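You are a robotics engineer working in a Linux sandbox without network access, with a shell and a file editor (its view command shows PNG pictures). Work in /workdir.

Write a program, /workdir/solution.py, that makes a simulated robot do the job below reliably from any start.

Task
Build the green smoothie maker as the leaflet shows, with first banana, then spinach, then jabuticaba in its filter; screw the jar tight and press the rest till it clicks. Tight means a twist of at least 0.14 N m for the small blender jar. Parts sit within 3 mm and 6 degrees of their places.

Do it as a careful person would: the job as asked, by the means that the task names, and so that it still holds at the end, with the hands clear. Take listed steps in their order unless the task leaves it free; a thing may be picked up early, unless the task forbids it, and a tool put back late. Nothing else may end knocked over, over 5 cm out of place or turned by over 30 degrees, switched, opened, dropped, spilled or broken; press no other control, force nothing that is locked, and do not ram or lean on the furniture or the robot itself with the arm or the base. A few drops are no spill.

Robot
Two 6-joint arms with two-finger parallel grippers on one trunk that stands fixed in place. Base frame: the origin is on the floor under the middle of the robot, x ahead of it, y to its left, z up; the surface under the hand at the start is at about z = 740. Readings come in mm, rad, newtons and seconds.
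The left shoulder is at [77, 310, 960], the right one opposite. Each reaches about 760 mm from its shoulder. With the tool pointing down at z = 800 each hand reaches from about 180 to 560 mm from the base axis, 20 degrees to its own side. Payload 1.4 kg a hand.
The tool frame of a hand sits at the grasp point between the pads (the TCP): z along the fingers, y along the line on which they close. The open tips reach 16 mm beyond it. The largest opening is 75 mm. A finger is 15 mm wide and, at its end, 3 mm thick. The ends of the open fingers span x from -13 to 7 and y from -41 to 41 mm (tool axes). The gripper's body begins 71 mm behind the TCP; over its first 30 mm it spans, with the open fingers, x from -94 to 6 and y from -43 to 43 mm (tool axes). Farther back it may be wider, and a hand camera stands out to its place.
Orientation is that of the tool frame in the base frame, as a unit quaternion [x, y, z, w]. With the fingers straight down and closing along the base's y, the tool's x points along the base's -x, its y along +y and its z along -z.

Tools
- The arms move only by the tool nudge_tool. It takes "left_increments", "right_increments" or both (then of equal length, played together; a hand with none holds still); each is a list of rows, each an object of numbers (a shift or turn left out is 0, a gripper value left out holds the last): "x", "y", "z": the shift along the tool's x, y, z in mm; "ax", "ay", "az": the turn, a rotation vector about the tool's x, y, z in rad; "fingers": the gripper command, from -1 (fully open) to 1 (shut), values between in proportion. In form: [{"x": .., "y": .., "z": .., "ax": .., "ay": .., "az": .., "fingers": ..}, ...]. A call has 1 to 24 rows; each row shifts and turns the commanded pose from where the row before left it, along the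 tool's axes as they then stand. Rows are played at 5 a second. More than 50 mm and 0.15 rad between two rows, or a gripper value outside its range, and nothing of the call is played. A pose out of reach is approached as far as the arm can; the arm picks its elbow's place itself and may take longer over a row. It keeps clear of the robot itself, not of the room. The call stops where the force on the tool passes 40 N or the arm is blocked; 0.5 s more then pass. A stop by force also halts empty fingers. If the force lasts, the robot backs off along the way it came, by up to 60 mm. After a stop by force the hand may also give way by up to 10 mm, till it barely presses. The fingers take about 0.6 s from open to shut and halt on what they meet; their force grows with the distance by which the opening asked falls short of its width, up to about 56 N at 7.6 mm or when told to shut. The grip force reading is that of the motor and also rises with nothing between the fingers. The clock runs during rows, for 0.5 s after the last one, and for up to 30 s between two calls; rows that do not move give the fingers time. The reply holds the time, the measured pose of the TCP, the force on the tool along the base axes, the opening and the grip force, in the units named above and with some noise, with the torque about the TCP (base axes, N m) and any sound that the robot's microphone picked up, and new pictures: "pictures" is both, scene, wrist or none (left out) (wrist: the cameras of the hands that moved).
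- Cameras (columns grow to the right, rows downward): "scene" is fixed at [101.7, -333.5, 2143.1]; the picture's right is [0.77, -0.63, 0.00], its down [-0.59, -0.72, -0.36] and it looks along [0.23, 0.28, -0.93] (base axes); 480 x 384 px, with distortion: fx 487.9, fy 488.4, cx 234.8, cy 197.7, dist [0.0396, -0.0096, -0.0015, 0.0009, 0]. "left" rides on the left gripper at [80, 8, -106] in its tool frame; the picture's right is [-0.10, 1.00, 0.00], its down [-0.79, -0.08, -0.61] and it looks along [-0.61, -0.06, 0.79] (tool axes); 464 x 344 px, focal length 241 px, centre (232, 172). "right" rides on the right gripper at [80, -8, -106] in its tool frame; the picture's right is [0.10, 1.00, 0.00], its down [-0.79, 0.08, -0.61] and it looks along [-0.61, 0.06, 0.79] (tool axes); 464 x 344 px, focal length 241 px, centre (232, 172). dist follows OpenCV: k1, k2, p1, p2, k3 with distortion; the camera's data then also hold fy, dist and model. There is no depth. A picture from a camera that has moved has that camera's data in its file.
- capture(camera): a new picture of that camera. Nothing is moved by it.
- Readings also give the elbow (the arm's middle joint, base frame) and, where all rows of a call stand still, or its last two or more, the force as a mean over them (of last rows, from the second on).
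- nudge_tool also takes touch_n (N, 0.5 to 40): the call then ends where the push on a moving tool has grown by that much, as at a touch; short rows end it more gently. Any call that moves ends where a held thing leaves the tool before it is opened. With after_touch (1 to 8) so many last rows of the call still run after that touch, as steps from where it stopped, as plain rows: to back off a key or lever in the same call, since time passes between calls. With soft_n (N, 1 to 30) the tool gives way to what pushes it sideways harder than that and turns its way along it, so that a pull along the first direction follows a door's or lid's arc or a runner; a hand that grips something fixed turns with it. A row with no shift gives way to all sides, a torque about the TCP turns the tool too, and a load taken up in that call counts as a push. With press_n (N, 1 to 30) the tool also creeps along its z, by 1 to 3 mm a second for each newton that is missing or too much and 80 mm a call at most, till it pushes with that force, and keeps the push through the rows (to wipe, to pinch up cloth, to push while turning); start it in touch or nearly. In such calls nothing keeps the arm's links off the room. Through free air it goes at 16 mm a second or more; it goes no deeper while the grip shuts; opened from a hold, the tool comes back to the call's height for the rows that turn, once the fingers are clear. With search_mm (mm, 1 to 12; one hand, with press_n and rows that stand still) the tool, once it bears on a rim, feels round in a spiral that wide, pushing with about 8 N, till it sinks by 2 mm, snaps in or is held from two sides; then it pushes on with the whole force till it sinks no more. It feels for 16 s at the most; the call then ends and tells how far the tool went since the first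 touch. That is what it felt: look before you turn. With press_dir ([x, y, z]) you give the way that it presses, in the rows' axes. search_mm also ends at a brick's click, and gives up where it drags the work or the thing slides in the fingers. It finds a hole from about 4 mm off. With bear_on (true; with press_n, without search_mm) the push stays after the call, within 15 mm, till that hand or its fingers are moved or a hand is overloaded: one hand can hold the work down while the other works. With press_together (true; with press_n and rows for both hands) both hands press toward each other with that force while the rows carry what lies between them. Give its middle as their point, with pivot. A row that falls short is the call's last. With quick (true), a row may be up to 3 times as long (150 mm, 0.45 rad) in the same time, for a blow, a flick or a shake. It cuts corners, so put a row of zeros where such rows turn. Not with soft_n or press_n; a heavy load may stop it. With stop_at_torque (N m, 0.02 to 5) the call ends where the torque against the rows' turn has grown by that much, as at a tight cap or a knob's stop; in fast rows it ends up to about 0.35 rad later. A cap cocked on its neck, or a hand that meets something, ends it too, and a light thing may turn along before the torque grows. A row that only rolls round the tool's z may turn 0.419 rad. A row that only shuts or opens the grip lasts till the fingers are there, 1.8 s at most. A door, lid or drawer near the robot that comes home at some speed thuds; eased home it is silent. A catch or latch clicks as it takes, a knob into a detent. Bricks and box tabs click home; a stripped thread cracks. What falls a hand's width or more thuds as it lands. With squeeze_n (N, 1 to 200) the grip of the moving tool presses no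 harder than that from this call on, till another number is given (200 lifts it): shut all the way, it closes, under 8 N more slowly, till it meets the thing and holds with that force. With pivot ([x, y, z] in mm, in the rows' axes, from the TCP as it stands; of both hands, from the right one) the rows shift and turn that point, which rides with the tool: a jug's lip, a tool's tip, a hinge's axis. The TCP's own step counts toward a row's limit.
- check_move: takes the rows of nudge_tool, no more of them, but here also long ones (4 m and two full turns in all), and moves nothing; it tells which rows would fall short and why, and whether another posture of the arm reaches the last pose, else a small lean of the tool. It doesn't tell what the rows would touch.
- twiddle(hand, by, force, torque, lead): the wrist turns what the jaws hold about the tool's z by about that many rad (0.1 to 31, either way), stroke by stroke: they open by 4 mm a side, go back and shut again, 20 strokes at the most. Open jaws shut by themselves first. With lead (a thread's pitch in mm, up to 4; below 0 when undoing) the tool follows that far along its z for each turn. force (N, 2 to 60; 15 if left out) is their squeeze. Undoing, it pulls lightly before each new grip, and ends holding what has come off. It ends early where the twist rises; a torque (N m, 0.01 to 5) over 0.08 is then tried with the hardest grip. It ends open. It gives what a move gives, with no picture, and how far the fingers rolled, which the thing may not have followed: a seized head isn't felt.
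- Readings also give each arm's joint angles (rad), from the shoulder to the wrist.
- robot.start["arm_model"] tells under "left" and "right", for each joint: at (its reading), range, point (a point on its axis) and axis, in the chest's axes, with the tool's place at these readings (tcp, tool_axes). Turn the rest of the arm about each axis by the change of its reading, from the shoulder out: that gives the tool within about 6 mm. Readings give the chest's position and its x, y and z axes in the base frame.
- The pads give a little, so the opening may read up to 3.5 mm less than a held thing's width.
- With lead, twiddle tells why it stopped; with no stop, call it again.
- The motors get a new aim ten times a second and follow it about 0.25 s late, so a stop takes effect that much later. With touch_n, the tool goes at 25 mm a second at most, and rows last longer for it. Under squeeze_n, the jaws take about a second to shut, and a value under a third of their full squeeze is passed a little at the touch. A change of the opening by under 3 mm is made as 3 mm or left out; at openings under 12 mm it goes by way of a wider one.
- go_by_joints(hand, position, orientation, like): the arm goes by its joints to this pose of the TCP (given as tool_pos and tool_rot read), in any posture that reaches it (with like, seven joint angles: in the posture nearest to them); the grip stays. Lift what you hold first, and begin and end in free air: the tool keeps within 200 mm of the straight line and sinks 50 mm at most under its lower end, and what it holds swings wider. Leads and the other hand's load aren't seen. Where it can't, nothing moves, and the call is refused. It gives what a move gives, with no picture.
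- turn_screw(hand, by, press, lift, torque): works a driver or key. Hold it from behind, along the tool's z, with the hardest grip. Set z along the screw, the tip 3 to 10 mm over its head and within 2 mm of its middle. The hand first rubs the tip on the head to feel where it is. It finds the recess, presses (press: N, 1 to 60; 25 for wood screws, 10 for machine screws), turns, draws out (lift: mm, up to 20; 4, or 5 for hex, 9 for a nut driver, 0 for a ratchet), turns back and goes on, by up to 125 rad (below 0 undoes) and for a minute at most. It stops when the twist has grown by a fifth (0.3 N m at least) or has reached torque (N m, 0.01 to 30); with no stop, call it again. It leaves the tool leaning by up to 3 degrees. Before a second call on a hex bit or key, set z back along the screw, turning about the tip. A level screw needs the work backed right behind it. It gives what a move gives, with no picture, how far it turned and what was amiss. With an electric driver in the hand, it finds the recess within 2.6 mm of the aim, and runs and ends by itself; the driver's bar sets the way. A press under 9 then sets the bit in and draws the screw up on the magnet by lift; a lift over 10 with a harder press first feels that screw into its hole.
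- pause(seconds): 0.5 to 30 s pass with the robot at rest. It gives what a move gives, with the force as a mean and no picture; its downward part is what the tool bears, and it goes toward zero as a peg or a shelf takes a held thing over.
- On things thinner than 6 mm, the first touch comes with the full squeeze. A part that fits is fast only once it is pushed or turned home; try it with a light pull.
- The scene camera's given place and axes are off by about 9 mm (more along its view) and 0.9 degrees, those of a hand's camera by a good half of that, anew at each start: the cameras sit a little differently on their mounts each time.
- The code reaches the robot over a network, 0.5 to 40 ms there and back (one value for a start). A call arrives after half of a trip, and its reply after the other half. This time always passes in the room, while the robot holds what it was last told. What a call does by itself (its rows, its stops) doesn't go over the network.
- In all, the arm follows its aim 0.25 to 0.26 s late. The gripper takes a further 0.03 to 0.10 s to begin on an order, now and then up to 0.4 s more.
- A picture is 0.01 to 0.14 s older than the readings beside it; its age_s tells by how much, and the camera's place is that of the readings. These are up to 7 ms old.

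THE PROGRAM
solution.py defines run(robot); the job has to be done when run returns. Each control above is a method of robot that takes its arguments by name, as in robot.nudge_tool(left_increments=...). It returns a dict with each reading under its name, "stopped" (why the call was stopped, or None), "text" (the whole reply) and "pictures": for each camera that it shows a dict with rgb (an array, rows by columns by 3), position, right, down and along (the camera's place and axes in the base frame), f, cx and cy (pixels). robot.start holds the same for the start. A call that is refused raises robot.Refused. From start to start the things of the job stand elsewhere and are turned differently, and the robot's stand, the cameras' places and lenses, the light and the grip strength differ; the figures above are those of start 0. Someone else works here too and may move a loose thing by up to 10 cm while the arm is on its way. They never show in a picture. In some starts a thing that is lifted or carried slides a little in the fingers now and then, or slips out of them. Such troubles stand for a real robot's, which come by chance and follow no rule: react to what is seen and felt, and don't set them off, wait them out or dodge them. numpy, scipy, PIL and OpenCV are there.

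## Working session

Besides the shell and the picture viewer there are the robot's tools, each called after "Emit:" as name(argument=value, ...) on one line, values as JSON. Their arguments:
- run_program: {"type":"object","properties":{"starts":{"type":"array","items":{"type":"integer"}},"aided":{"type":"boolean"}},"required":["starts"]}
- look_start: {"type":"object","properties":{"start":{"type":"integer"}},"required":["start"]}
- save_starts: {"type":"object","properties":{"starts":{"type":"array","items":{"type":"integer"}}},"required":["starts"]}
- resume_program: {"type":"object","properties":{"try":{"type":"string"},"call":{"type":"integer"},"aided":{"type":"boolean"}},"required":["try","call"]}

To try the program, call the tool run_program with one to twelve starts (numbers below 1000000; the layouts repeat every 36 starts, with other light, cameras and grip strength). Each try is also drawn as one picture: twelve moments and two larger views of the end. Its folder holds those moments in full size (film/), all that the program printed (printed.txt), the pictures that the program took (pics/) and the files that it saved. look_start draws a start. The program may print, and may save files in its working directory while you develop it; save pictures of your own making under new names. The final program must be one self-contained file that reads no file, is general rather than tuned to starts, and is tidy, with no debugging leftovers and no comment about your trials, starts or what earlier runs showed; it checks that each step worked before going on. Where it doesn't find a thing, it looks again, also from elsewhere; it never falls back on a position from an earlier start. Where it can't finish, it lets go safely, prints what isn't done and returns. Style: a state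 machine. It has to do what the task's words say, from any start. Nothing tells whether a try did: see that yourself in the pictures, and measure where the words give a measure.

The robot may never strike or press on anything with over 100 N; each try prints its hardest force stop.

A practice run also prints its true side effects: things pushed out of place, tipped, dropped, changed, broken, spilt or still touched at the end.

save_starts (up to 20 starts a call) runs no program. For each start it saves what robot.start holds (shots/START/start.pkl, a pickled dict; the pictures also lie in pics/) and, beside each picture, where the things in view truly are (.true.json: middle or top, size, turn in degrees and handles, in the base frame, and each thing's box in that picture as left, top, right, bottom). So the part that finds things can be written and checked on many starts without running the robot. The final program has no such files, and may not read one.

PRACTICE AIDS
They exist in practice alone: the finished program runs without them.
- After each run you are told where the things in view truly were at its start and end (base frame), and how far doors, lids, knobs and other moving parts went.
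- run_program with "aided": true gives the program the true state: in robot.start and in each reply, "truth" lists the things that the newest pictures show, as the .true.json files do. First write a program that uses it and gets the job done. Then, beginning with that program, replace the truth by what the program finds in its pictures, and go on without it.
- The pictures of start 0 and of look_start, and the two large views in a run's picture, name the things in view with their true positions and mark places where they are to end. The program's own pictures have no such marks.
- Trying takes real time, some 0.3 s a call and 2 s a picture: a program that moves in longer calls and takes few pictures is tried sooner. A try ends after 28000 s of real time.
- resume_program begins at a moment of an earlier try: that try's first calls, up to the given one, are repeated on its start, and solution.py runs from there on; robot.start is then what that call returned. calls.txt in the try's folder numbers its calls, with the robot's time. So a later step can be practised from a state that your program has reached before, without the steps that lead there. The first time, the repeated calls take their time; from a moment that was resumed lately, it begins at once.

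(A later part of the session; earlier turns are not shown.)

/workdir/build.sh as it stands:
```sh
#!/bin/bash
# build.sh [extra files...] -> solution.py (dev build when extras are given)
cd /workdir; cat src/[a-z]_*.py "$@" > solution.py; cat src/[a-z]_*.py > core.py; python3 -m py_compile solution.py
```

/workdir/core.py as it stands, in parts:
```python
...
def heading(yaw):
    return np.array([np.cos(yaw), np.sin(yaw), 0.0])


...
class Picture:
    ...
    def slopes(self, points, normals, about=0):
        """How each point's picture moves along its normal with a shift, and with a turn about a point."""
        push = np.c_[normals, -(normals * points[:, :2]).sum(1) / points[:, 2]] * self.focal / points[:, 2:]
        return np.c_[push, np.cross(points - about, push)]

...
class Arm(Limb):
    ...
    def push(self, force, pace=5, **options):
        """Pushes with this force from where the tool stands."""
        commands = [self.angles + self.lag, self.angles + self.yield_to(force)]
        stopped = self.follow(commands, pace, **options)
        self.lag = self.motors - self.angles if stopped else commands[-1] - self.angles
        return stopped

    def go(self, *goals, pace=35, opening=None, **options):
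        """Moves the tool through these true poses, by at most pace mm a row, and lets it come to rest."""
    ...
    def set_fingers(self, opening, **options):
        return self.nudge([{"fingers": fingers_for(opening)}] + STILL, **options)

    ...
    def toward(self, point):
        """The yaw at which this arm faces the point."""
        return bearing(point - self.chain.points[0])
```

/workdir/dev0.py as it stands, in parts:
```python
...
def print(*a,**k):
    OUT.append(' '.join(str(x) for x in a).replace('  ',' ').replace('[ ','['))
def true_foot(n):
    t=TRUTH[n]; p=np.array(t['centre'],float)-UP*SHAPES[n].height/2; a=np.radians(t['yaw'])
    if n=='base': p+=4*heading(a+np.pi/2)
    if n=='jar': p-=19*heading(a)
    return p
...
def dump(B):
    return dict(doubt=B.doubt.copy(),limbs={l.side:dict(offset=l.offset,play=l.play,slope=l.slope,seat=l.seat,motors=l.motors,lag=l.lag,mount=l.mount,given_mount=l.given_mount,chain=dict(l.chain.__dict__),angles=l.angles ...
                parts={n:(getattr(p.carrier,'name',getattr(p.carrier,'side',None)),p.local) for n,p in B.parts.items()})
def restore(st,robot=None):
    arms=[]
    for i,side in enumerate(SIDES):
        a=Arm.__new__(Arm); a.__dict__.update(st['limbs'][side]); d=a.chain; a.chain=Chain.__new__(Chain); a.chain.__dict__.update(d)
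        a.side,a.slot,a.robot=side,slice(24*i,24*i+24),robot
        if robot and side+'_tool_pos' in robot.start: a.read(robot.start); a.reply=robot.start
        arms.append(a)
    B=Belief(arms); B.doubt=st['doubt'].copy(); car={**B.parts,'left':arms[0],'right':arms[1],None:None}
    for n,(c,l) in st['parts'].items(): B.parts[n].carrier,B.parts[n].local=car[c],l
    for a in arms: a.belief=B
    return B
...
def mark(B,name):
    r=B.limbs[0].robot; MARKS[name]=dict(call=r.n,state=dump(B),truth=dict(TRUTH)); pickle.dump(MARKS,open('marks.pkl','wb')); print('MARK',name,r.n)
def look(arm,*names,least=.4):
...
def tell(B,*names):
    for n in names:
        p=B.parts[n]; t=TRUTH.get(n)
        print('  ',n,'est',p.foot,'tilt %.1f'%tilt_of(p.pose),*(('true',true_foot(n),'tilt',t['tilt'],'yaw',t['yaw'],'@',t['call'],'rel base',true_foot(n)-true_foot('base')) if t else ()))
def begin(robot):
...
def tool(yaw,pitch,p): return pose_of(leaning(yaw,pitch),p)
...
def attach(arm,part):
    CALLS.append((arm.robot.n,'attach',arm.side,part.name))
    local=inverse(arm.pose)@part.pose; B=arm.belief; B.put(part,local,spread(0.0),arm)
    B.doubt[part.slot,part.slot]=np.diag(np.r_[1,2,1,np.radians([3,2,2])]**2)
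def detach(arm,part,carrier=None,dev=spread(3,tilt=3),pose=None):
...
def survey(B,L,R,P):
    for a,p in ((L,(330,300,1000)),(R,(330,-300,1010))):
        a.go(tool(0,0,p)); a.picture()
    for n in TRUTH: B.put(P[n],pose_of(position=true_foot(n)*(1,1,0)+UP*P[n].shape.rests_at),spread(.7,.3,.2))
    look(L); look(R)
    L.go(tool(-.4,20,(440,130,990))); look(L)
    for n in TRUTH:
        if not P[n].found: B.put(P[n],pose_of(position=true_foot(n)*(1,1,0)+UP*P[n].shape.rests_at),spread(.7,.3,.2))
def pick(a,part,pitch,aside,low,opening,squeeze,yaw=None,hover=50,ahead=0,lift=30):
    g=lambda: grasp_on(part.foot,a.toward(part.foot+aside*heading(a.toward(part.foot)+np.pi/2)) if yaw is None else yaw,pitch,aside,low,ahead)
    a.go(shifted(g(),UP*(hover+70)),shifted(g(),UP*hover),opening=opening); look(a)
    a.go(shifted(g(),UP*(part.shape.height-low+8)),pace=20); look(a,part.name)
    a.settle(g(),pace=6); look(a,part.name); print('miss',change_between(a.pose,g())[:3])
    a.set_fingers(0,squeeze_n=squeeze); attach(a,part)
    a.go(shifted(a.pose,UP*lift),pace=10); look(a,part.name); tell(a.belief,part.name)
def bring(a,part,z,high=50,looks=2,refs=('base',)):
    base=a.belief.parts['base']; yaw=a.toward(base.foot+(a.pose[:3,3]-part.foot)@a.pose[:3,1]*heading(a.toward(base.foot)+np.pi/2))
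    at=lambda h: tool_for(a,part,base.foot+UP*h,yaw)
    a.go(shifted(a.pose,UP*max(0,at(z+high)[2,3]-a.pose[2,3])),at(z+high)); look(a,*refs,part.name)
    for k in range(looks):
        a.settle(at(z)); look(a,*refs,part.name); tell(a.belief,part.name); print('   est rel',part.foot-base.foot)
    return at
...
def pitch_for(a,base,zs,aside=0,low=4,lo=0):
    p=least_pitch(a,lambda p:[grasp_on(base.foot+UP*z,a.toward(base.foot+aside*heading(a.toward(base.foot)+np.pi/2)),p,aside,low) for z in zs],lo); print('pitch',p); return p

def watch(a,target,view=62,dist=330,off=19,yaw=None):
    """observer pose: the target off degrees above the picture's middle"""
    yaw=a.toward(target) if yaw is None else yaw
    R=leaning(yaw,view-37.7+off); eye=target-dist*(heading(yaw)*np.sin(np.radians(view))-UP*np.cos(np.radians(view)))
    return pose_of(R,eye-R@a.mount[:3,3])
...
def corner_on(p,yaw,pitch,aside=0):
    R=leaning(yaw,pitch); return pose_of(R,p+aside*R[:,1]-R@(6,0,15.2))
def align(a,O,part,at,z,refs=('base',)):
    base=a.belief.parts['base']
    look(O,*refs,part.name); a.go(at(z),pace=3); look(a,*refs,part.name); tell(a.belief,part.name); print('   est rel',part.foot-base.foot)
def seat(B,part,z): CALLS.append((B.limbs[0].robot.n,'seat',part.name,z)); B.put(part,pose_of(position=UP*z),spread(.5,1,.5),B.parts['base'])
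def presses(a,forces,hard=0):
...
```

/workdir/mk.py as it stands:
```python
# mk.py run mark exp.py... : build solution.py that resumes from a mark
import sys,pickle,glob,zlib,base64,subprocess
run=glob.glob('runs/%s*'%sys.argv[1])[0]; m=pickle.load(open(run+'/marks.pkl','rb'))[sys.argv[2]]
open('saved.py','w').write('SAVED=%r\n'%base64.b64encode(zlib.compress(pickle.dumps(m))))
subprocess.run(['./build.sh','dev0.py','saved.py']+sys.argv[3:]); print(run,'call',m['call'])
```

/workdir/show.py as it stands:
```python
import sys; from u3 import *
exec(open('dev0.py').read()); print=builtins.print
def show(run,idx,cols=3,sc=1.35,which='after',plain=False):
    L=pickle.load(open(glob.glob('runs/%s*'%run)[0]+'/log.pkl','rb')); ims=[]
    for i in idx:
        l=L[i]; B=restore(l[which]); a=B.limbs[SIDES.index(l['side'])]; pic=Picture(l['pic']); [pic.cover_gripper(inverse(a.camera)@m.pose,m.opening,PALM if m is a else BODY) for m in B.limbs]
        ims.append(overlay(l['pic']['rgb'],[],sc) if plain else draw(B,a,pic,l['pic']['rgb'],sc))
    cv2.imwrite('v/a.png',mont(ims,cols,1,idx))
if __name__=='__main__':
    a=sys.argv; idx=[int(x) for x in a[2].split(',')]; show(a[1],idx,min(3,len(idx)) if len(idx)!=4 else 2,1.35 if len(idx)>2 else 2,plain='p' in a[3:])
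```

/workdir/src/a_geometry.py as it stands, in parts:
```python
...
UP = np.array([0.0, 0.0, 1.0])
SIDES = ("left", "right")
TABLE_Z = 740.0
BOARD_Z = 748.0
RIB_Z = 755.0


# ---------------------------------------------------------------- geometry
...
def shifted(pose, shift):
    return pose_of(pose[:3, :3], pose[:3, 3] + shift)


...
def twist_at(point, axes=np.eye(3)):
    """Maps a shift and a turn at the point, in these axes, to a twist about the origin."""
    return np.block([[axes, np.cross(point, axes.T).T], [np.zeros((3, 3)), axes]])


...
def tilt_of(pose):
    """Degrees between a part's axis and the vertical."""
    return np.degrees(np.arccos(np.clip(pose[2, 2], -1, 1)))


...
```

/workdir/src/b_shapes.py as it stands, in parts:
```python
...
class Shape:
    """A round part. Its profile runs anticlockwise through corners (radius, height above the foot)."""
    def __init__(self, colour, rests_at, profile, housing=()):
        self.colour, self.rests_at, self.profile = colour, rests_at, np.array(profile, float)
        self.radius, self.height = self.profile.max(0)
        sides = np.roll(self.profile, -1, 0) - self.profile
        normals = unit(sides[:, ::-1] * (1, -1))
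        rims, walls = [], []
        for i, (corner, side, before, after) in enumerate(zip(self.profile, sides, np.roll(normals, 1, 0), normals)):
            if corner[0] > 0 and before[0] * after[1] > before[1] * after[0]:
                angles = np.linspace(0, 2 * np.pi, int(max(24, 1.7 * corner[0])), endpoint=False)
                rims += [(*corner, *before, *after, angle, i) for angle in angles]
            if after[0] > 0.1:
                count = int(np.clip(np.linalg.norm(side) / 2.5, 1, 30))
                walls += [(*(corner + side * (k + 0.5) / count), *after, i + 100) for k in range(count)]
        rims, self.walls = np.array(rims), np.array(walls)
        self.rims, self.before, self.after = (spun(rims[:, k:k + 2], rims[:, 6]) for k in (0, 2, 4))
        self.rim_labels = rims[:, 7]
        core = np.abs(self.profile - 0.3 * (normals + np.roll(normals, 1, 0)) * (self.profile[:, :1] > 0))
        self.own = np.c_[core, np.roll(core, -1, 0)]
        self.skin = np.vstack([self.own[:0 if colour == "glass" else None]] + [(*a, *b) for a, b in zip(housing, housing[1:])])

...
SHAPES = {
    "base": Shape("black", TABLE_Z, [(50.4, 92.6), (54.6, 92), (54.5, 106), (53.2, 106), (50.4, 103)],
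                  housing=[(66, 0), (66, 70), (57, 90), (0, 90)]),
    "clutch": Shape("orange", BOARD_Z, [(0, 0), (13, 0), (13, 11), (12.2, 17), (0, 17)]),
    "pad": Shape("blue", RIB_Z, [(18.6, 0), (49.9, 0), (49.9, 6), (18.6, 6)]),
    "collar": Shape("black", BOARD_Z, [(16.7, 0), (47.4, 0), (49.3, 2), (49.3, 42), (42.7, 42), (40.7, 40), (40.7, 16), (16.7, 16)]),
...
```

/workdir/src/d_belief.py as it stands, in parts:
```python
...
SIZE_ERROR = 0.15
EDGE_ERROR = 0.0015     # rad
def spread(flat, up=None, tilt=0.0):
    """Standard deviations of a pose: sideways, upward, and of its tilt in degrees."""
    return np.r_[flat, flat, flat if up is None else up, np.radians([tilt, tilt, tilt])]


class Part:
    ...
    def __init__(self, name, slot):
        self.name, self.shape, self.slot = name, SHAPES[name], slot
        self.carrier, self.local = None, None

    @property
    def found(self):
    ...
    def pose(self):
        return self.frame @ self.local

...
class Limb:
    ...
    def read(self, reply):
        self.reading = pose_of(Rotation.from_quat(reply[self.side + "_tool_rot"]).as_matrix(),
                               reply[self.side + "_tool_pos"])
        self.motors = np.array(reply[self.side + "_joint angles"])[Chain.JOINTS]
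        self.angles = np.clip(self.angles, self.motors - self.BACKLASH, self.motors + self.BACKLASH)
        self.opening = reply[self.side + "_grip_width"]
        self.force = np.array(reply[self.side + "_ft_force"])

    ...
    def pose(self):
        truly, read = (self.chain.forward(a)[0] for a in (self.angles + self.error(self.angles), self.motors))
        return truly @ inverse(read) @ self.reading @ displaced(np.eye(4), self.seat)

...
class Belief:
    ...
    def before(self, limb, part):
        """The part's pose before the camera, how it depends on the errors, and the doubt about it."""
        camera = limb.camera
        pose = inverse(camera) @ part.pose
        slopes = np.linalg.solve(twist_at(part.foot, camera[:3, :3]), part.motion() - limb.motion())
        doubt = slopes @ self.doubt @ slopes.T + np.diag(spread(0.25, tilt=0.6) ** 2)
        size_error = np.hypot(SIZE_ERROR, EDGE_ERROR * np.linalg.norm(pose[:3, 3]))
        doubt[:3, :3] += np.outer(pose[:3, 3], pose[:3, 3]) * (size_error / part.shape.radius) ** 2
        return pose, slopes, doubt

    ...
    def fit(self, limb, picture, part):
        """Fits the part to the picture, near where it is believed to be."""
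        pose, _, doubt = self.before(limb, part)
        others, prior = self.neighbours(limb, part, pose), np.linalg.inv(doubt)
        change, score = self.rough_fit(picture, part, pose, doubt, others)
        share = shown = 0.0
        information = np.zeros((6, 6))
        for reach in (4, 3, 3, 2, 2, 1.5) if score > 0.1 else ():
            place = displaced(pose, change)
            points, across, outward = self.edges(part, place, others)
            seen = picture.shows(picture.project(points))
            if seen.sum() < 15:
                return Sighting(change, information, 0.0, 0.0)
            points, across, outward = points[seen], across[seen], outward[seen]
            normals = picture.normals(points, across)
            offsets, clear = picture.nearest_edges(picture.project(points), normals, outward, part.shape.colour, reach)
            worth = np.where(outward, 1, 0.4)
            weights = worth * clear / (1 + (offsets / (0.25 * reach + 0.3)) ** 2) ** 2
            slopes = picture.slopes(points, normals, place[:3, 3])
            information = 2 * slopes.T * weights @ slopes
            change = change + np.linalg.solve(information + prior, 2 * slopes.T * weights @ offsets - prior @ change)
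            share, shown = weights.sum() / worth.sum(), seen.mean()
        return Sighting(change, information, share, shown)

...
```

View /workdir/v/a.png

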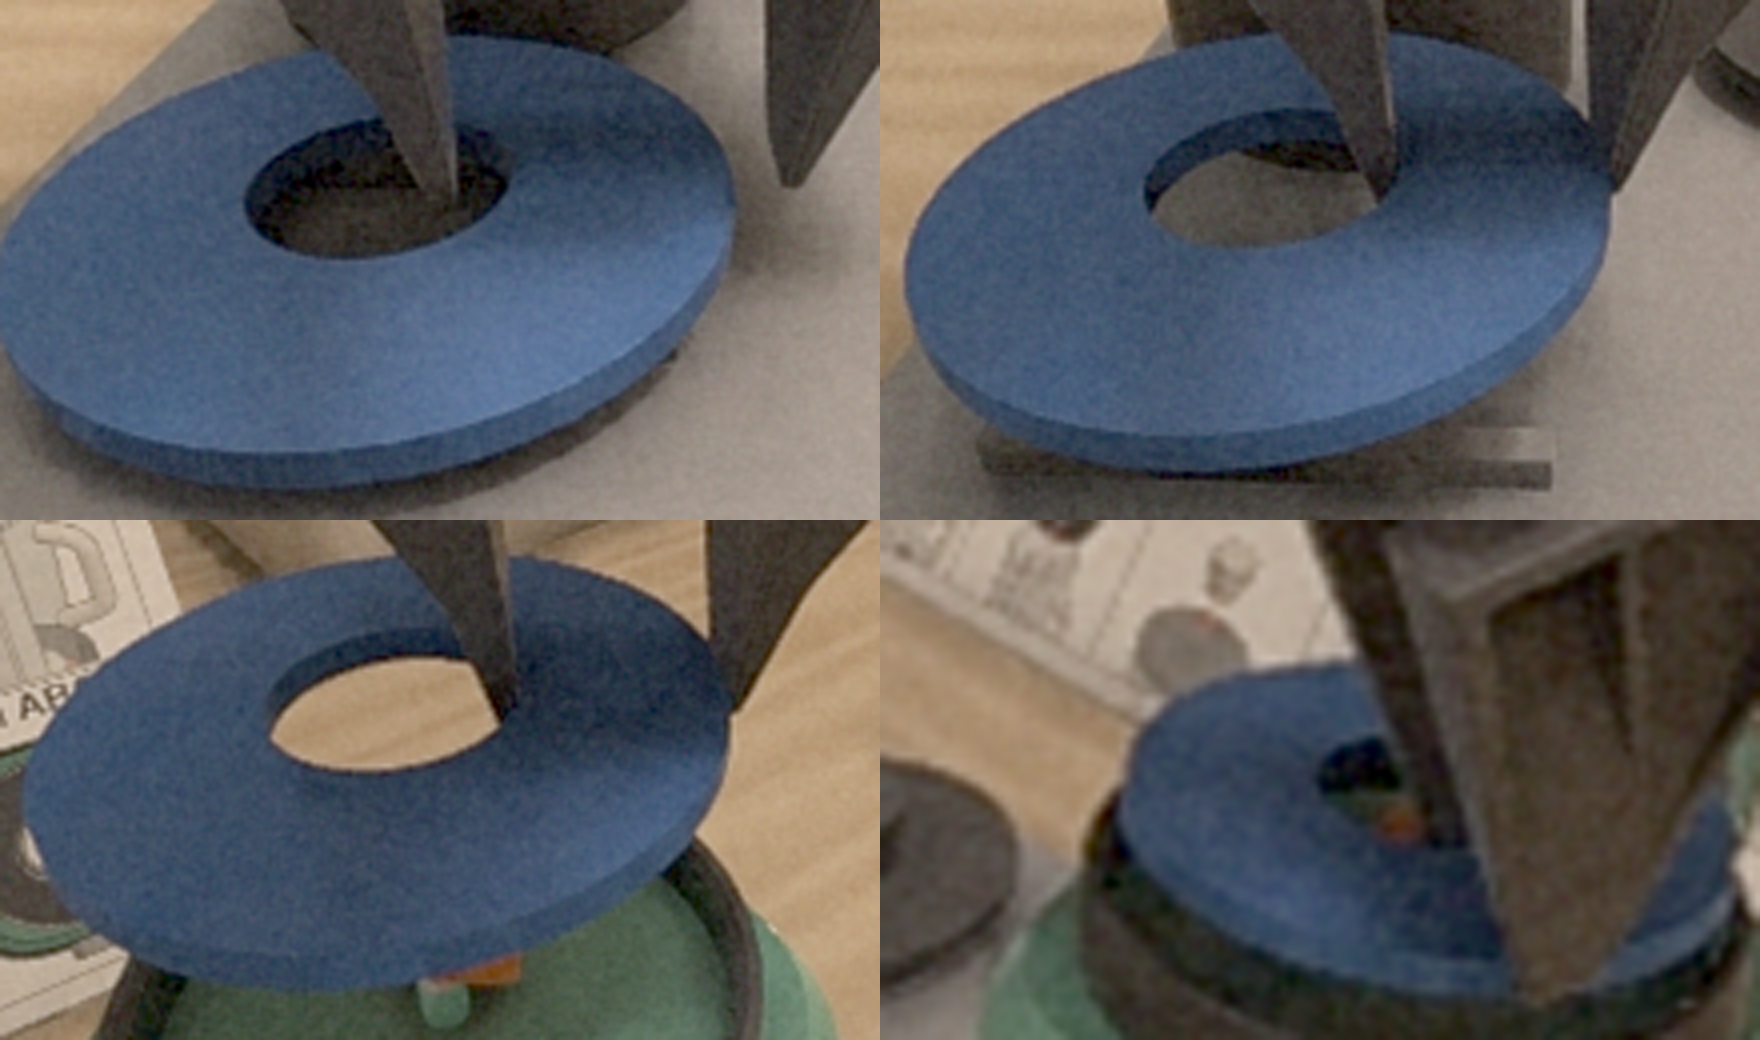

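```bash
cd /workdir
python3 - <<'E'
p='src/b_shapes.py'; s=open(p).read()
s=s.replace('''Shape("black", TABLE_Z, [(50.4, 92.6), (54.6, 92), (54.5, 106), (53.2, 106), (50.4, 103)],
                  housing=[(66, 0), (66, 70), (57, 90), (0, 90)])''','''Shape("black", DECK_Z, [(50.4, 0.4), (54.6, 0), (54.5, 14), (53.2, 14), (50.4, 11)],
                  housing=[(66, -92), (66, -22), (57, -2), (0, -2)])''')
s=s.replace("int(max(24, 1.7 * corner[0]))","int(max(48, 1.7 * corner[0]))")
open(p,'w').write(s)
p='src/a_geometry.py'; s=open(p).read()
s=s.replace("TABLE_Z = 740.0\nBOARD_Z = 748.0\nRIB_Z = 755.0\n","TABLE_Z = 740.0\nBOARD_Z = 748.0\nRIB_Z = 755.0\nDECK_Z = 832.0\n")
open(p,'w').write(s)
p='src/d_belief.py'; s=open(p).read()
s=s.replace("        self.carrier, self.local = None, None\n","        self.carrier, self.local = None, None\n        self.size_error = SIZE_ERROR\n")
a=s.index("        doubt = slopes @ self.doubt @ slopes.T + np.diag"); b=s.index("        return pose, slopes, doubt")
s=s[:a]+'''        lever = pose[:3, 2] * part.shape.height / 2
        middle, noise = pose[:3, 3] + lever, np.diag(spread(0.2, tilt=0.5) ** 2)
        size_error = np.hypot(part.size_error, EDGE_ERROR * np.linalg.norm(middle))
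        noise[:3, :3] += np.outer(middle, middle) * (size_error / part.shape.radius) ** 2
        doubt = slopes @ self.doubt @ slopes.T + twist_at(lever) @ noise @ twist_at(lever).T
'''+s[b:]
s=s.replace("if seen.sum() < 15:","if seen.sum() < 12:")
open(p,'w').write(s)
p='dev0.py'; s=open(p).read()
s=s.replace("p=np.array(t['centre'],float)-UP*SHAPES[n].height/2;","p=np.array(t['centre'],float)-UP*(SHAPES[n].height/2 if n!='base' else -39);")
s=s.replace("    B.doubt[part.slot,part.slot]=np.diag(np.r_[1,2,1,","    part.size_error=2.0 if part.name in('pad','gasket') else SIZE_ERROR\n    B.doubt[part.slot,part.slot]=np.diag(np.r_[1,2,1,")
s=s.replace("CALLS.append((B.limbs[0].robot.n,'seat',part.name,z));","CALLS.append((B.limbs[0].robot.n,'seat',part.name,z)); part.size_error=SIZE_ERROR;")
s=s.replace("p.local) for n,p in B.parts.items()})","p.local,p.size_error) for n,p in B.parts.items()})")
s=s.replace("for n,(c,l) in st['parts'].items(): B.parts[n].carrier,B.parts[n].local=car[c],l","for n,(c,l,e) in st['parts'].items(): B.parts[n].carrier,B.parts[n].local,B.parts[n].size_error=car[c],l,e")
s=s.replace("""        print('  ',n,'est',p.foot,'tilt %.1f'%tilt_of(p.pose),*(('true',true_foot(n),'tilt',t['tilt'],'yaw',t['yaw'],'@',t['call'],'rel base',true_foot(n)-true_foot('base')) if t else ()))""",
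"""        print('  ',n,'est rel',p.foot-B.parts['base'].foot*(n!='base'),'tilt %.1f'%tilt_of(p.pose),*(('true',true_foot(n)-true_foot('base')*(n!='base'),'tilt',t['tilt'],'yaw',t['yaw'],'@',t['call']) if t else ()))""")
s=s.replace("; print('   est rel',part.foot-base.foot)","")
s+='''
def sink(a,O,part,at,z0,z1,refs=('base',)):
    for k in range(3):
        a.go(at(z0),pace=3); look(O,*refs,part.name); look(a,*refs,part.name); tell(a.belief,part.name)
        a.go(at(z1),pace=2); a.push(-UP*3); z=(part.foot-a.belief.parts['base'].foot)[2]; print('sunk to %.1f'%z)
        if z<z1+3: return True
'''
open(p,'w').write(s)
E
cat > x3.py <<'E'
def experiment(B,L,R,P):
    base=P['base']; c=P['clutch']; pad=P['pad']; col=P['collar']; imp=P['impeller']; gas=P['gasket']
    survey(B,L,R,P); mark(B,'surveyed')
    R.go(watch(R,base.foot+UP*23),opening=6); look(R)
    pick(L,c,pitch_for(L,base,(-7,75)),0,6,45,40); at=bring(L,c,20,looks=1); look(R,'base','clutch')
    if not sink(L,R,c,at,14,3): return
    presses(L,(18,)); L.set_fingers(40); seat(B,c,.4); L.go(shifted(L.pose,UP*50)); look(L,'base','clutch'); tell(B,'clutch','base'); mark(B,'clutch done')
    pick(L,pad,pitch_for(L,base,(-7,60),-34.2),-34.2,0,48,14); at=bring(L,pad,22,looks=1,high=40); align(L,R,pad,at,16)
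    L.go(at(13),pace=3); L.set_fingers(L.opening+6); L.go(shifted(L.pose,UP*30),pace=8); seat(B,pad,0); look(L,'base','pad'); tell(B,'pad'); mark(B,'pad done')
    pitch=pitch_for(L,base,(28,93),-45)
    pick(L,col,pitch,-45,27,30,50); mark(B,'collar held')
    at=bring(L,col,22,looks=1,high=40); look(R,'base','collar'); mark(B,'collar over')
    sink(L,R,col,at,17,6); L.push(0*UP)
    L.set_fingers(26); L.go(shifted(L.pose,UP*40),pace=10); seat(B,col,8); look(L,'base','collar'); tell(B,'collar','base'); mark(B,'collar in')
    yaw=L.toward(base.foot); g=lambda low: corner_on(base.foot+UP*(24+low),yaw,pitch)
    L.go(g(45),opening=46); look(L,'base','collar'); L.go(g(6),pace=8); L.go(g(-1),pace=3); presses(L,(8,14,20,23)); L.go(g(55),pace=10); look(L,'base','collar'); tell(B,'collar','pad'); mark(B,'collar done')
E
./build.sh dev0.py x3.py
```

```text
(no output)
```

Emit:
run_program(starts=[1], aided=true)

```text
start 1: the program ran to its end; ended at 185 s after 123 calls; force stops 0; side effects: none; picture: runs/021_start1/film.png
truly, at the start (base frame, mm): green motor base middle [545.0, 54.0, 793.0], turned -78.0 degrees; jar pad middle [462.0, 385.0, 758.0], turned -91.0 degrees; impeller plate middle [353.0, 362.0, 759.0], turned -91.0 degrees; gasket middle [459.0, 250.0, 757.0], turned -91.0 degrees; filter tube middle [456.0, -384.0, 817.0], turned -93.0 degrees; banana chunk middle [341.0, -208.0, 768.0], turned -93.0 degrees; frozen spinach ball middle [336.0, -293.0, 764.0], turned -93.0 degrees; frozen jabuticaba middle [331.0, -378.0, 763.0], turned -93.0 degrees; drive clutch middle [344.0, 227.0, 756.0], turned -91.0 degrees; jar collar middle [570.0, 384.0, 769.0], turned -91.0 degrees; small blender jar middle [543.0, -263.0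, 823.0], turned -93.0 degrees; black jar lid middle [567.0, 249.0, 761.0], turned -91.0 degrees; filler cap middle [551.0, -390.0, 762.0], turned -93.0 degrees; beige fruit board middle [441.0, -298.0, 746.0], turned -93.0 degrees; grey draining board middle [460.0, 315.0, 747.0], turned -91.0 degrees
truly, at the end (base frame, mm): green motor base middle [545.0, 54.0, 793.0], turned -78.0 degrees; jar pad middle [550.0, 55.0, 835.0], turned -131.0 degrees; impeller plate middle [353.0, 362.0, 759.0], turned -91.0 degrees; gasket middle [459.0, 250.0, 757.0], turned -91.0 degrees; filter tube middle [456.0, -384.0, 817.0], turned -93.0 degrees; banana chunk middle [341.0, -208.0, 768.0], turned -93.0 degrees; drive clutch middle [549.0, 54.0, 841.0], turned -103.0 degrees; jar collar middle [549.0, 54.0, 859.0], turned -129.0 degrees; small blender jar middle [543.0, -263.0, 823.0], turned -93.0 degrees; black jar lid middle [567.0, 249.0, 761.0], turned -91.0 degrees; filler cap middle [551.0, -390.0, 762.0], turned -93.0 degrees; blender leaflet middle [798.0, 250.0, 873.0], turned -96.0 degrees; grey draining board middle [460.0, 315.0, 747.0], turned -91.0 degrees; beige fruit board middle [441.0, -298.0, 746.0], turned -93.0 degrees
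```

```bash
cd /workdir; cut -c1-200 runs/021_start1/log.txt | tail -n +9
```

```text
look6 #24 l clut 0.57 [0.2 -0.4 -1.6]
miss [0. -0. -0.4]
  #25 t31 l {'squeeze_n': 40} f [1.5 -0.4 0.6] tq [0.0, 0.07, -0.01] w 23.5 gf 34.7 p [338.7 221.6 780.5] | 
look7 #28 l clut 0.59 [2.8 -1.3 -2. ]
  clutch est rel [-205.8 172.5 -54.7] tilt 0.4 true [-203.9 172.2 -55.5] tilt 0 yaw -91.0 @ 28
look8 #31 l base 0.80 [-1.1 4.1 -3. ] clut 0.62 [2.7 -1.8 -1.7]
look9 #37 l base 0.67 [-0.5 1.8 -0.1] clut 0.72 [0.7 -0.3 -0.5]
  clutch est rel [1.1 -2.6 23. ] tilt 0.0 true [1.1 -2.8 23.5] tilt 1 yaw -103.0 @ 37
look10 #38 r base 0.80 [-1.4 -1.5 0.9] clut 0.79 [-1.3 -0.7 1.1]
look11 #40 r base 0.82 [-1.3 -1.  0.8] clut 0.91 [0.6 -0.2 0.5]
look12 #41 l base 0.65 [-0.2 0.7 0.4] clut 0.72 [-0.3 0.2 0.2]
  clutch est rel [-0.6 1.7 14.1] tilt 0.2 true [-0.9 1.2 14.5] tilt 1 yaw -103.0 @ 41
sunk to -0.2
  #44 t62 l {} f [-1.3 -0.6 16. ] tq [-0.01, -0.03, -0.02] w 24.6 gf 35.6 p [540.7 46.1 859.5] | heard: snap
push 18 [-1.67, 0.47, 15.7] z 847.8
look13 #50 l base 0.70 [-0.4 -0.5 0.8] clut 0.64 [0.7 -0.5 -1.1]
  clutch est rel [-0. -0.  0.2] tilt 0.3 true [0.1 -0.8 0.5] tilt 0 yaw -103.0 @ 50
  base est rel [549.6 55.1 832.1] tilt 0.3 true [548.9 54.8 832. ] tilt 0 yaw -78.0 @ 50
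MARK clutch done 50
pitch 24
look14 #53 l pad 0.62 coll 0.81 WIDE gask 0.70 lid 0.64
look15 #56 l pad 0.59 [0.4 2.2 -2.4]
look16 #61 l pad 0.55 [0.9 0.5 -1.6]
miss [-0.4 0.6 -0.8]
  #62 t89 l {'squeeze_n': 14} f [0.7 0.1 0.3] tq [0.01, -0.02, 0.02] w 30.1 gf 12.2 p [465.6 352.7 783.9] | 
look17 #64 l pad 0.71 [3.8 -1.3 -1.5]
  pad est rel [-88.3 329.1 -50.4] tilt 1.1 true [-88.9 329.2 -50. ] tilt 1 yaw -92.0 @ 64
look18 #67 l base 0.60 [-0.8 -0.5 1.5] pad 0.61 [2.9 -1. -2.1]
look19 #71 l base 0.47 [-1.7 0.5 -0.2] pad 0.71 [2.6 -1. -1.8]
  pad est rel [0.8 -0.6 22.5] tilt 0.1 true [1.1 -0.8 22. ] tilt 2 yaw -131.0 @ 71
look20 #72 r base 0.47 [-0.3 -0.6 0.5] pad 0.69 [3.1 1.2 -1.4]
look21 #74 l base 0.17 [2. -1.1 0.8] pad 0.65 [1.8 -0.7 -1.4]
  pad est rel [-0.9 0.7 15.4] tilt 0.3 true [-0.9 0.2 16. ] tilt 2 yaw -131.0 @ 74
look22 #78 l base 0.63 [-0.9 0.1 0.2] pad 0.73 [1.2 -0.1 -0.5]
  pad est rel [0.4 0.1 0.2] tilt 0.7 true [1.1 0.2 0. ] tilt 0 yaw -131.0 @ 78
MARK pad done 78
pitch 26
look23 #81 l coll 0.67 lid 0.62
look24 #83 l coll 0.61 [-0.7 1.6 -1.3]
look25 #87 l coll 0.69 [-0.2 0.2 -0.6]
miss [-0.9 0.  0.4]
  #88 t125 l {'squeeze_n': 50} f [-0.8 -0.2 1.2] tq [0.03, 0.03, 0.03] w 8.5 gf 43.8 p [573.2 341.3 801.4] | 
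look26 #90 l coll 0.73 [1.4 0.3 0.5]
  collar est rel [17.7 328.5 -59.1] tilt 0.7 true [18.1 329.2 -59. ] tilt 1 yaw -92.0 @ 90
MARK collar held 90
look27 #93 l base 0.62 [0.6 -0.  2.3] coll 0.63 [0.3 -0.1 -0.1]
look28 #99 l base 0.46 [-1. -0.2 1.2] coll 0.46 [0.2 -0.1 -0.1]
  collar est rel [0.4 0.9 20.3] tilt 0.2 true [1.1 0.2 20. ] tilt 1 yaw -129.0 @ 99
look29 #100 r base 0.44 [-0.6 -0.7 0.4] coll 0.52 [0.8 -0.4 -1. ]
MARK collar over 100
look30 #102 r base 0.43 [-0.1 -0.4 0.1] coll 0.43 [0.2 -1.1 -0.2]
look31 #103 l base 0.30 [2.3 -0.3 -0.4] coll 0.45 [-0.2 0.1 0.3]
  collar est rel [1.1 -0.3 16.4] tilt 0.2 true [-0.9 -0.8 15. ] tilt 1 yaw -129.0 @ 103
sunk to 5.8
look32 #110 l base 0.52 [-0.7 0.1 -0.1] coll 0.56 [0.1 -0.3 -1. ]
  collar est rel [-0.1 -0.  7.3] tilt 0.6 true [0.1 -0.8 8. ] tilt 0 yaw -129.0 @ 110
  base est rel [548.7 55. 832.6] tilt 0.4 true [548.9 54.8 832. ] tilt 0 yaw -78.0 @ 110
MARK collar in 110
look33 #112 l base 0.45 [-0.4 0.2 0.3] coll 0.54 [0.1 -0.1 -0.2]
push 8 [2.99, -1.44, 9.17] z 869.7
push 14 [-0.77, 0.18, 14.48] z 866.9
  #118 t175 l {} f [0.  0. 20.4] tq [-0.06, 0.17, -0.01] w 46.5 gf 0.0 p [542.5 43.6 872.9] | heard: snap
push 20 [0.82, -0.33, 20.85] z 861.5
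look34 #123 l base 0.49 [-0.7 -0.6 -0. ] coll 0.55 [-0.2 -0. -1.2]
  collar est rel [-0.1 -0.  7. ] tilt 0.6 true [0.1 -0.8 6. ] tilt 0 yaw -129.0 @ 123
  pad est rel [0.4 0.1 0.1] tilt 0.6 true [1.1 0.2 0. ] tilt 0 yaw -131.0 @ 123
MARK collar done 123
real s 221 cpu 10
```

```bash
cd /workdir
cat > x3.py <<'E'
def experiment(B,L,R,P):
    base=P['base']; c=P['clutch']; pad=P['pad']; col=P['collar']; imp=P['impeller']; gas=P['gasket']
    seat(B,col,6); refs=('base','collar')
    R.go(watch(R,base.foot+UP*45),opening=6); look(R,*refs)
    pitch=pitch_for(L,base,(25,115))
    pick(L,imp,pitch,0,13.5,34,50); mark(B,'imp held')
    at=bring(L,imp,56,looks=1,high=35,refs=refs); look(R,*refs,'impeller'); mark(B,'imp over')
    if not sink(L,R,imp,at,51,23,refs): return
    look(L,*refs,'impeller'); tell(B,'impeller')
    presses(L,(8,14,20,23)); L.set_fingers(34); seat(B,imp,22); L.go(shifted(L.pose,UP*50),pace=10); look(L,*refs,'impeller'); tell(B,'impeller'); mark(B,'imp done')
    pitch=pitch_for(L,base,(40,95),-35.8)
    pick(L,gas,pitch,-35.8,-1,28,12); mark(B,'gasket held')
    at=bring(L,gas,56,looks=1,high=35,refs=refs); align(L,R,gas,at,51,refs); mark(B,'gasket over')
    L.go(at(48),pace=3); print(L.force); L.set_fingers(L.opening+7); L.go(shifted(L.pose,UP*30),pace=8); seat(B,gas,26); look(L,*refs,'gasket'); tell(B,'gasket'); mark(B,'gasket in')
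E
python3 mk.py 021 'collar done' x3.py
```

```text
runs/021_start1 call 123
```

Emit:
resume_program(try="021_start1", call=123, aided=true)

```text
start 1: the program ran to its end; ended at 287 s after 68 calls; force stops 0; side effects: none; picture: runs/022_start1/film.png
truly, at the start (base frame, mm): green motor base middle [545.0, 54.0, 793.0], turned -78.0 degrees; jar pad middle [462.0, 385.0, 758.0], turned -91.0 degrees; impeller plate middle [353.0, 362.0, 759.0], turned -91.0 degrees; gasket middle [459.0, 250.0, 757.0], turned -91.0 degrees; filter tube middle [456.0, -384.0, 817.0], turned -93.0 degrees; banana chunk middle [341.0, -208.0, 768.0], turned -93.0 degrees; frozen spinach ball middle [336.0, -293.0, 764.0], turned -93.0 degrees; frozen jabuticaba middle [331.0, -378.0, 763.0], turned -93.0 degrees; drive clutch middle [344.0, 227.0, 756.0], turned -91.0 degrees; jar collar middle [570.0, 384.0, 769.0], turned -91.0 degrees; small blender jar middle [543.0, -263.0, 823.0], turned -93.0 degrees; black jar lid middle [567.0, 249.0, 761.0], turned -91.0 degrees; filler cap middle [551.0, -390.0, 762.0], turned -93.0 degrees; beige fruit board middle [441.0, -298.0, 746.0], turned -93.0 degrees; grey draining board middle [460.0, 315.0, 747.0], turned -91.0 degrees
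truly, at the end (base frame, mm): green motor base middle [545.0, 54.0, 793.0], turned -78.0 degrees; impeller plate middle [548.0, 54.0, 865.0], turned -131.0 degrees; gasket middle [549.0, 55.0, 860.0], turned -102.0 degrees; filter tube middle [456.0, -384.0, 817.0], turned -93.0 degrees; banana chunk middle [341.0, -208.0, 768.0], turned -93.0 degrees; frozen spinach ball middle [336.0, -293.0, 764.0], turned -93.0 degrees; jar collar middle [549.0, 54.0, 859.0], turned -129.0 degrees; small blender jar middle [543.0, -263.0, 823.0], turned -93.0 degrees; black jar lid middle [567.0, 249.0, 761.0], turned -91.0 degrees; filler cap middle [551.0, -390.0, 762.0], turned -93.0 degrees; grey draining board middle [460.0, 315.0, 747.0], turned -91.0 degrees; blender leaflet middle [798.0, 250.0, 873.0], turned -96.0 degrees; beige fruit board middle [441.0, -298.0, 746.0], turned -93.0 degrees
```

```bash
cd /workdir; cut -c1-200 runs/022_start1/log.txt
```

```text
look0 #125 r base 0.68 [-0.5 0.1 1.4] coll 0.65 [-1.6 -1.2 1.4]
pitch 30
look1 #128 l impe 0.34 gask 0.67 lid 0.72
look2 #131 l WIDE impe 0.45 [-3.1 4.2 2. ]
look3 #133 l impe 0.39 [-0.6 0.1 -0.9]
miss [0.5 0.1 1.2]
  #134 t200 l {'squeeze_n': 50} f [-0.6 -0.2 1.2] tq [-0.01, 0.07, 0.01] w 12.7 gf 47.9 p [347.5 365.9 788.1] | 
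look4 #137 l impe 0.56 [-0.  0.2 -0.3]
  impeller est rel [-202.8 311.6 -56.1] tilt 1.8 true [-199.9 308.2 -59. ] tilt 1 yaw -91.0 @ 137
MARK imp held 137
look5 #140 l coll 0.48 [-0.8 0.7 -2.7] impe 0.59 [0.1 -0.1 -0.2]
look6 #145 l base 0.51 [0.3 0.9 -0.1] coll 0.46 [-0.2 0.4 -0.5] impe 0.61 [0.3 -0.2 -0.3]
  impeller est rel [0.2 -0.7 56.4] tilt 0.4 true [0.1 -1.8 56. ] tilt 1 yaw -132.0 @ 145
look7 #146 r base 0.73 [-0.6 -0.2 0.5] coll 0.57 [-2.2 -1.9 2.1] impe 0.65 [-0.2 -0.6 0.2]
MARK imp over 146
look8 #148 r base 0.72 [-0.6 -0.3 0.4] coll 0.58 [-2.4 -1.9 1.9] impe 0.65 [0.7 0.1 0. ]
look9 #149 l base 0.53 [0.6 -0. -0. ] coll 0.48 [0.2 0.1 -0.2] impe 0.57 [-0.1 0.1 -0. ]
  impeller est rel [0.6 -0.8 53.1] tilt 0.3 true [0.1 -1.8 53. ] tilt 1 yaw -132.0 @ 149
sunk to 22.0
look10 #152 l base 0.55 [-0.3 0.7 -1.1] coll 0.62 [0.2 0.2 -0.4] WIDE impe 0.57 [-0.3 -1.3 0.2]
  impeller est rel [-0.3 -0.9 23.3] tilt 1.9 true [0.1 -0.8 24. ] tilt 2 yaw -132.0 @ 152
push 8 [-2.73, 0.99, 5.66] z 881.1
push 14 [-0.91, 0.75, 13.55] z 878.3
push 20 [-0.7, 0.36, 18.51] z 875.5
push 23 [-0.4, 0.4, 21.5] z 872.0
look11 #162 l base 0.55 [-0.5 -0.7 1. ] coll 0.68 [-0.7 0.1 0.3] WIDE impe 0.69 [-1.2 -0.2 -0.2]
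  impeller est rel [-1.2 -0.1 21.7] tilt 2.3 true [-0.9 -0.8 22. ] tilt 0 yaw -131.0 @ 162
MARK imp done 162
pitch 26
look12 #165 l gask 0.74 lid 0.72
look13 #168 l gask 0.66 [-0.8 -0.5 -1.4]
look14 #173 l gask 0.65 [-0.6 -0. -0.4]
miss [0.3 0.5 -0.3]
  #174 t266 l {'squeeze_n': 12} f [0.8 0. 0.2] tq [0.02, 0.04, 0.01] w 7.8 gf 27.5 p [445.9 209.1 779.9] | 
look15 #176 l gask 0.74 [-0.7 -0.6 0.6]
  gasket est rel [-89.4 194.6 -49.2] tilt 0.8 true [-89.9 195.2 -48. ] tilt 1 yaw -88.0 @ 176
MARK gasket held 176
look16 #179 l base 0.66 [-0.1 0.  0.6] coll 0.63 [-0.4 0.3 -0.3] gask 0.59 [-0.6 0.2 0.4]
look17 #183 l base 0.55 [-0.  0.9 0.1] coll 0.54 [-0.5 0.3 0.1] gask 0.73 [-1.1 0.3 0.7]
  gasket est rel [0.6 -0.3 56.1] tilt 0.1 true [0.1 -0.8 57. ] tilt 1 yaw -107.0 @ 183
look18 #184 r base 0.66 [-1.1 -0.2 0.7] coll 0.62 [-2.4 -1.7 1.9] gask 0.62 [-2.6 -1.7 1.6]
look19 #186 l base 0.59 [-0.2 0.1 0.1] coll 0.49 [-0.6 0.3 0. ] gask 0.75 [-1.1 0.4 0.7]
  gasket est rel [0.1 1.1 52. ] tilt 0.2 true [-0.9 0.2 53. ] tilt 1 yaw -107.0 @ 186
MARK gasket over 186
[1.5 -0.4 1.2]
look20 #191 l base 0.60 [-0.6 -0.2 -0.1] coll 0.63 [-0.3 0.2 0. ] gask 0.76 [-0.1 0.5 0.6]
  gasket est rel [0.1 0.5 26.2] tilt 0.6 true [0.1 0.2 26. ] tilt 0 yaw -102.0 @ 191
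MARK gasket in 191
real s 114 cpu 7
```

```bash
cd /workdir
cat > x3.py <<'E'
def experiment(B,L,R,P):
    base=P['base']; jar=P['jar']; refs=('base','collar')
    L.go(shifted(L.pose,UP*60),watch(L,base.foot+UP*70),opening=6); look(L,*refs)
    R.go(shifted(R.pose,UP*60),tool(0,25,(400,-280,1030)),opening=30); look(R)
    for pitch,back,z in ((30,130,230),(45,150,170),(60,170,130),(60,90,160)):
        yaw=R.toward(jar.foot); R.go(tool(yaw,pitch,jar.foot-back*heading(yaw)+UP*z+heading(yaw+1.57)*20)); look(R)
    mark(B,'jar seen')
E
python3 mk.py 022 'gasket in' x3.py
```

```text
runs/022_start1 call 191
```

Emit:
resume_program(try="022_start1", call=191, aided=true)

```text
start 1: the program ran to its end; ended at 287 s after 0 calls; force stops 0; side effects: none; picture: runs/023_start1/film.png
truly, at the start (base frame, mm): green motor base middle [545.0, 54.0, 793.0], turned -78.0 degrees; jar pad middle [462.0, 385.0, 758.0], turned -91.0 degrees; impeller plate middle [353.0, 362.0, 759.0], turned -91.0 degrees; gasket middle [459.0, 250.0, 757.0], turned -91.0 degrees; filter tube middle [456.0, -384.0, 817.0], turned -93.0 degrees; banana chunk middle [341.0, -208.0, 768.0], turned -93.0 degrees; frozen spinach ball middle [336.0, -293.0, 764.0], turned -93.0 degrees; frozen jabuticaba middle [331.0, -378.0, 763.0], turned -93.0 degrees; drive clutch middle [344.0, 227.0, 756.0], turned -91.0 degrees; jar collar middle [570.0, 384.0, 769.0], turned -91.0 degrees; small blender jar middle [543.0, -263.0, 823.0], turned -93.0 degrees; black jar lid middle [567.0, 249.0, 761.0], turned -91.0 degrees; filler cap middle [551.0, -390.0, 762.0], turned -93.0 degrees; beige fruit board middle [441.0, -298.0, 746.0], turned -93.0 degrees; grey draining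 board middle [460.0, 315.0, 747.0], turned -91.0 degrees
truly, at the end (base frame, mm): green motor base middle [545.0, 54.0, 793.0], turned -78.0 degrees; impeller plate middle [548.0, 54.0, 865.0], turned -131.0 degrees; gasket middle [549.0, 55.0, 860.0], turned -102.0 degrees; filter tube middle [456.0, -384.0, 817.0], turned -93.0 degrees; banana chunk middle [341.0, -208.0, 768.0], turned -93.0 degrees; frozen spinach ball middle [336.0, -293.0, 764.0], turned -93.0 degrees; jar collar middle [549.0, 54.0, 859.0], turned -129.0 degrees; small blender jar middle [543.0, -263.0, 823.0], turned -93.0 degrees; black jar lid middle [567.0, 249.0, 761.0], turned -91.0 degrees; filler cap middle [551.0, -390.0, 762.0], turned -93.0 degrees; grey draining board middle [460.0, 315.0, 747.0], turned -91.0 degrees; blender leaflet middle [798.0, 250.0, 873.0], turned -96.0 degrees; beige fruit board middle [441.0, -298.0, 746.0], turned -93.0 degrees
```

```bash
cd /workdir; cut -c1-200 runs/023_start1/log.txt; python3 show.py 023 0,1,2,3,4,5
```

```text
Traceback (most recent call last):
 File "solution.py", line 845, in run
  try: experiment(B,*B.limbs,B.parts)
     ~~~~~~~~~~^^^^^^^^^^^^^^^^^^^^
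 File "solution.py", line 937, in experiment
  L.go(shifted(L.pose,UP*60),watch(L,base.foot+UP*70),opening=6); look(L,*refs)
  ~~~~^^^^^^^^^^^^^^^^^^^^^^^^^^^^^^^^^^^^^^^^^^^^^^^^^^^^^^^^^^
 File "solution.py", line 717, in go
  raise Trouble(f"the {self.side} arm cannot reach {goal[:3, 3].round()}")
<run_path>.Trouble: the left arm cannot reach [528. 29. 990.]

real s 0 cpu 0Traceback (most recent call last):
  File "/workdir/show.py", line 10, in <module>
    a=sys.argv; idx=[int(x) for x in a[2].split(',')]; show(a[1],idx,min(3,len(idx)) if len(idx)!=4 else 2,1.35 if len(idx)>2 else 2,plain='p' in a[3:])
                                                       ~~~~^^^^^^^^^^^^^^^^^^^^^^^^^^^^^^^^^^^^^^^^^^^^^^^^^^^^^^^^^^^^^^^^^^^^^^^^^^^^^^^^^^^^^^^^^^^^^
  File "/workdir/show.py", line 6, in show
    l=L[i]; B=restore(l[which]); a=B.limbs[SIDES.index(l['side'])]; pic=Picture(l['pic']); [pic.cover_gripper(inverse(a.camera)@m.pose,m.opening,PALM if m is a else BODY) for m in B.limbs]
      ~^^^
IndexError: list index out of range
```

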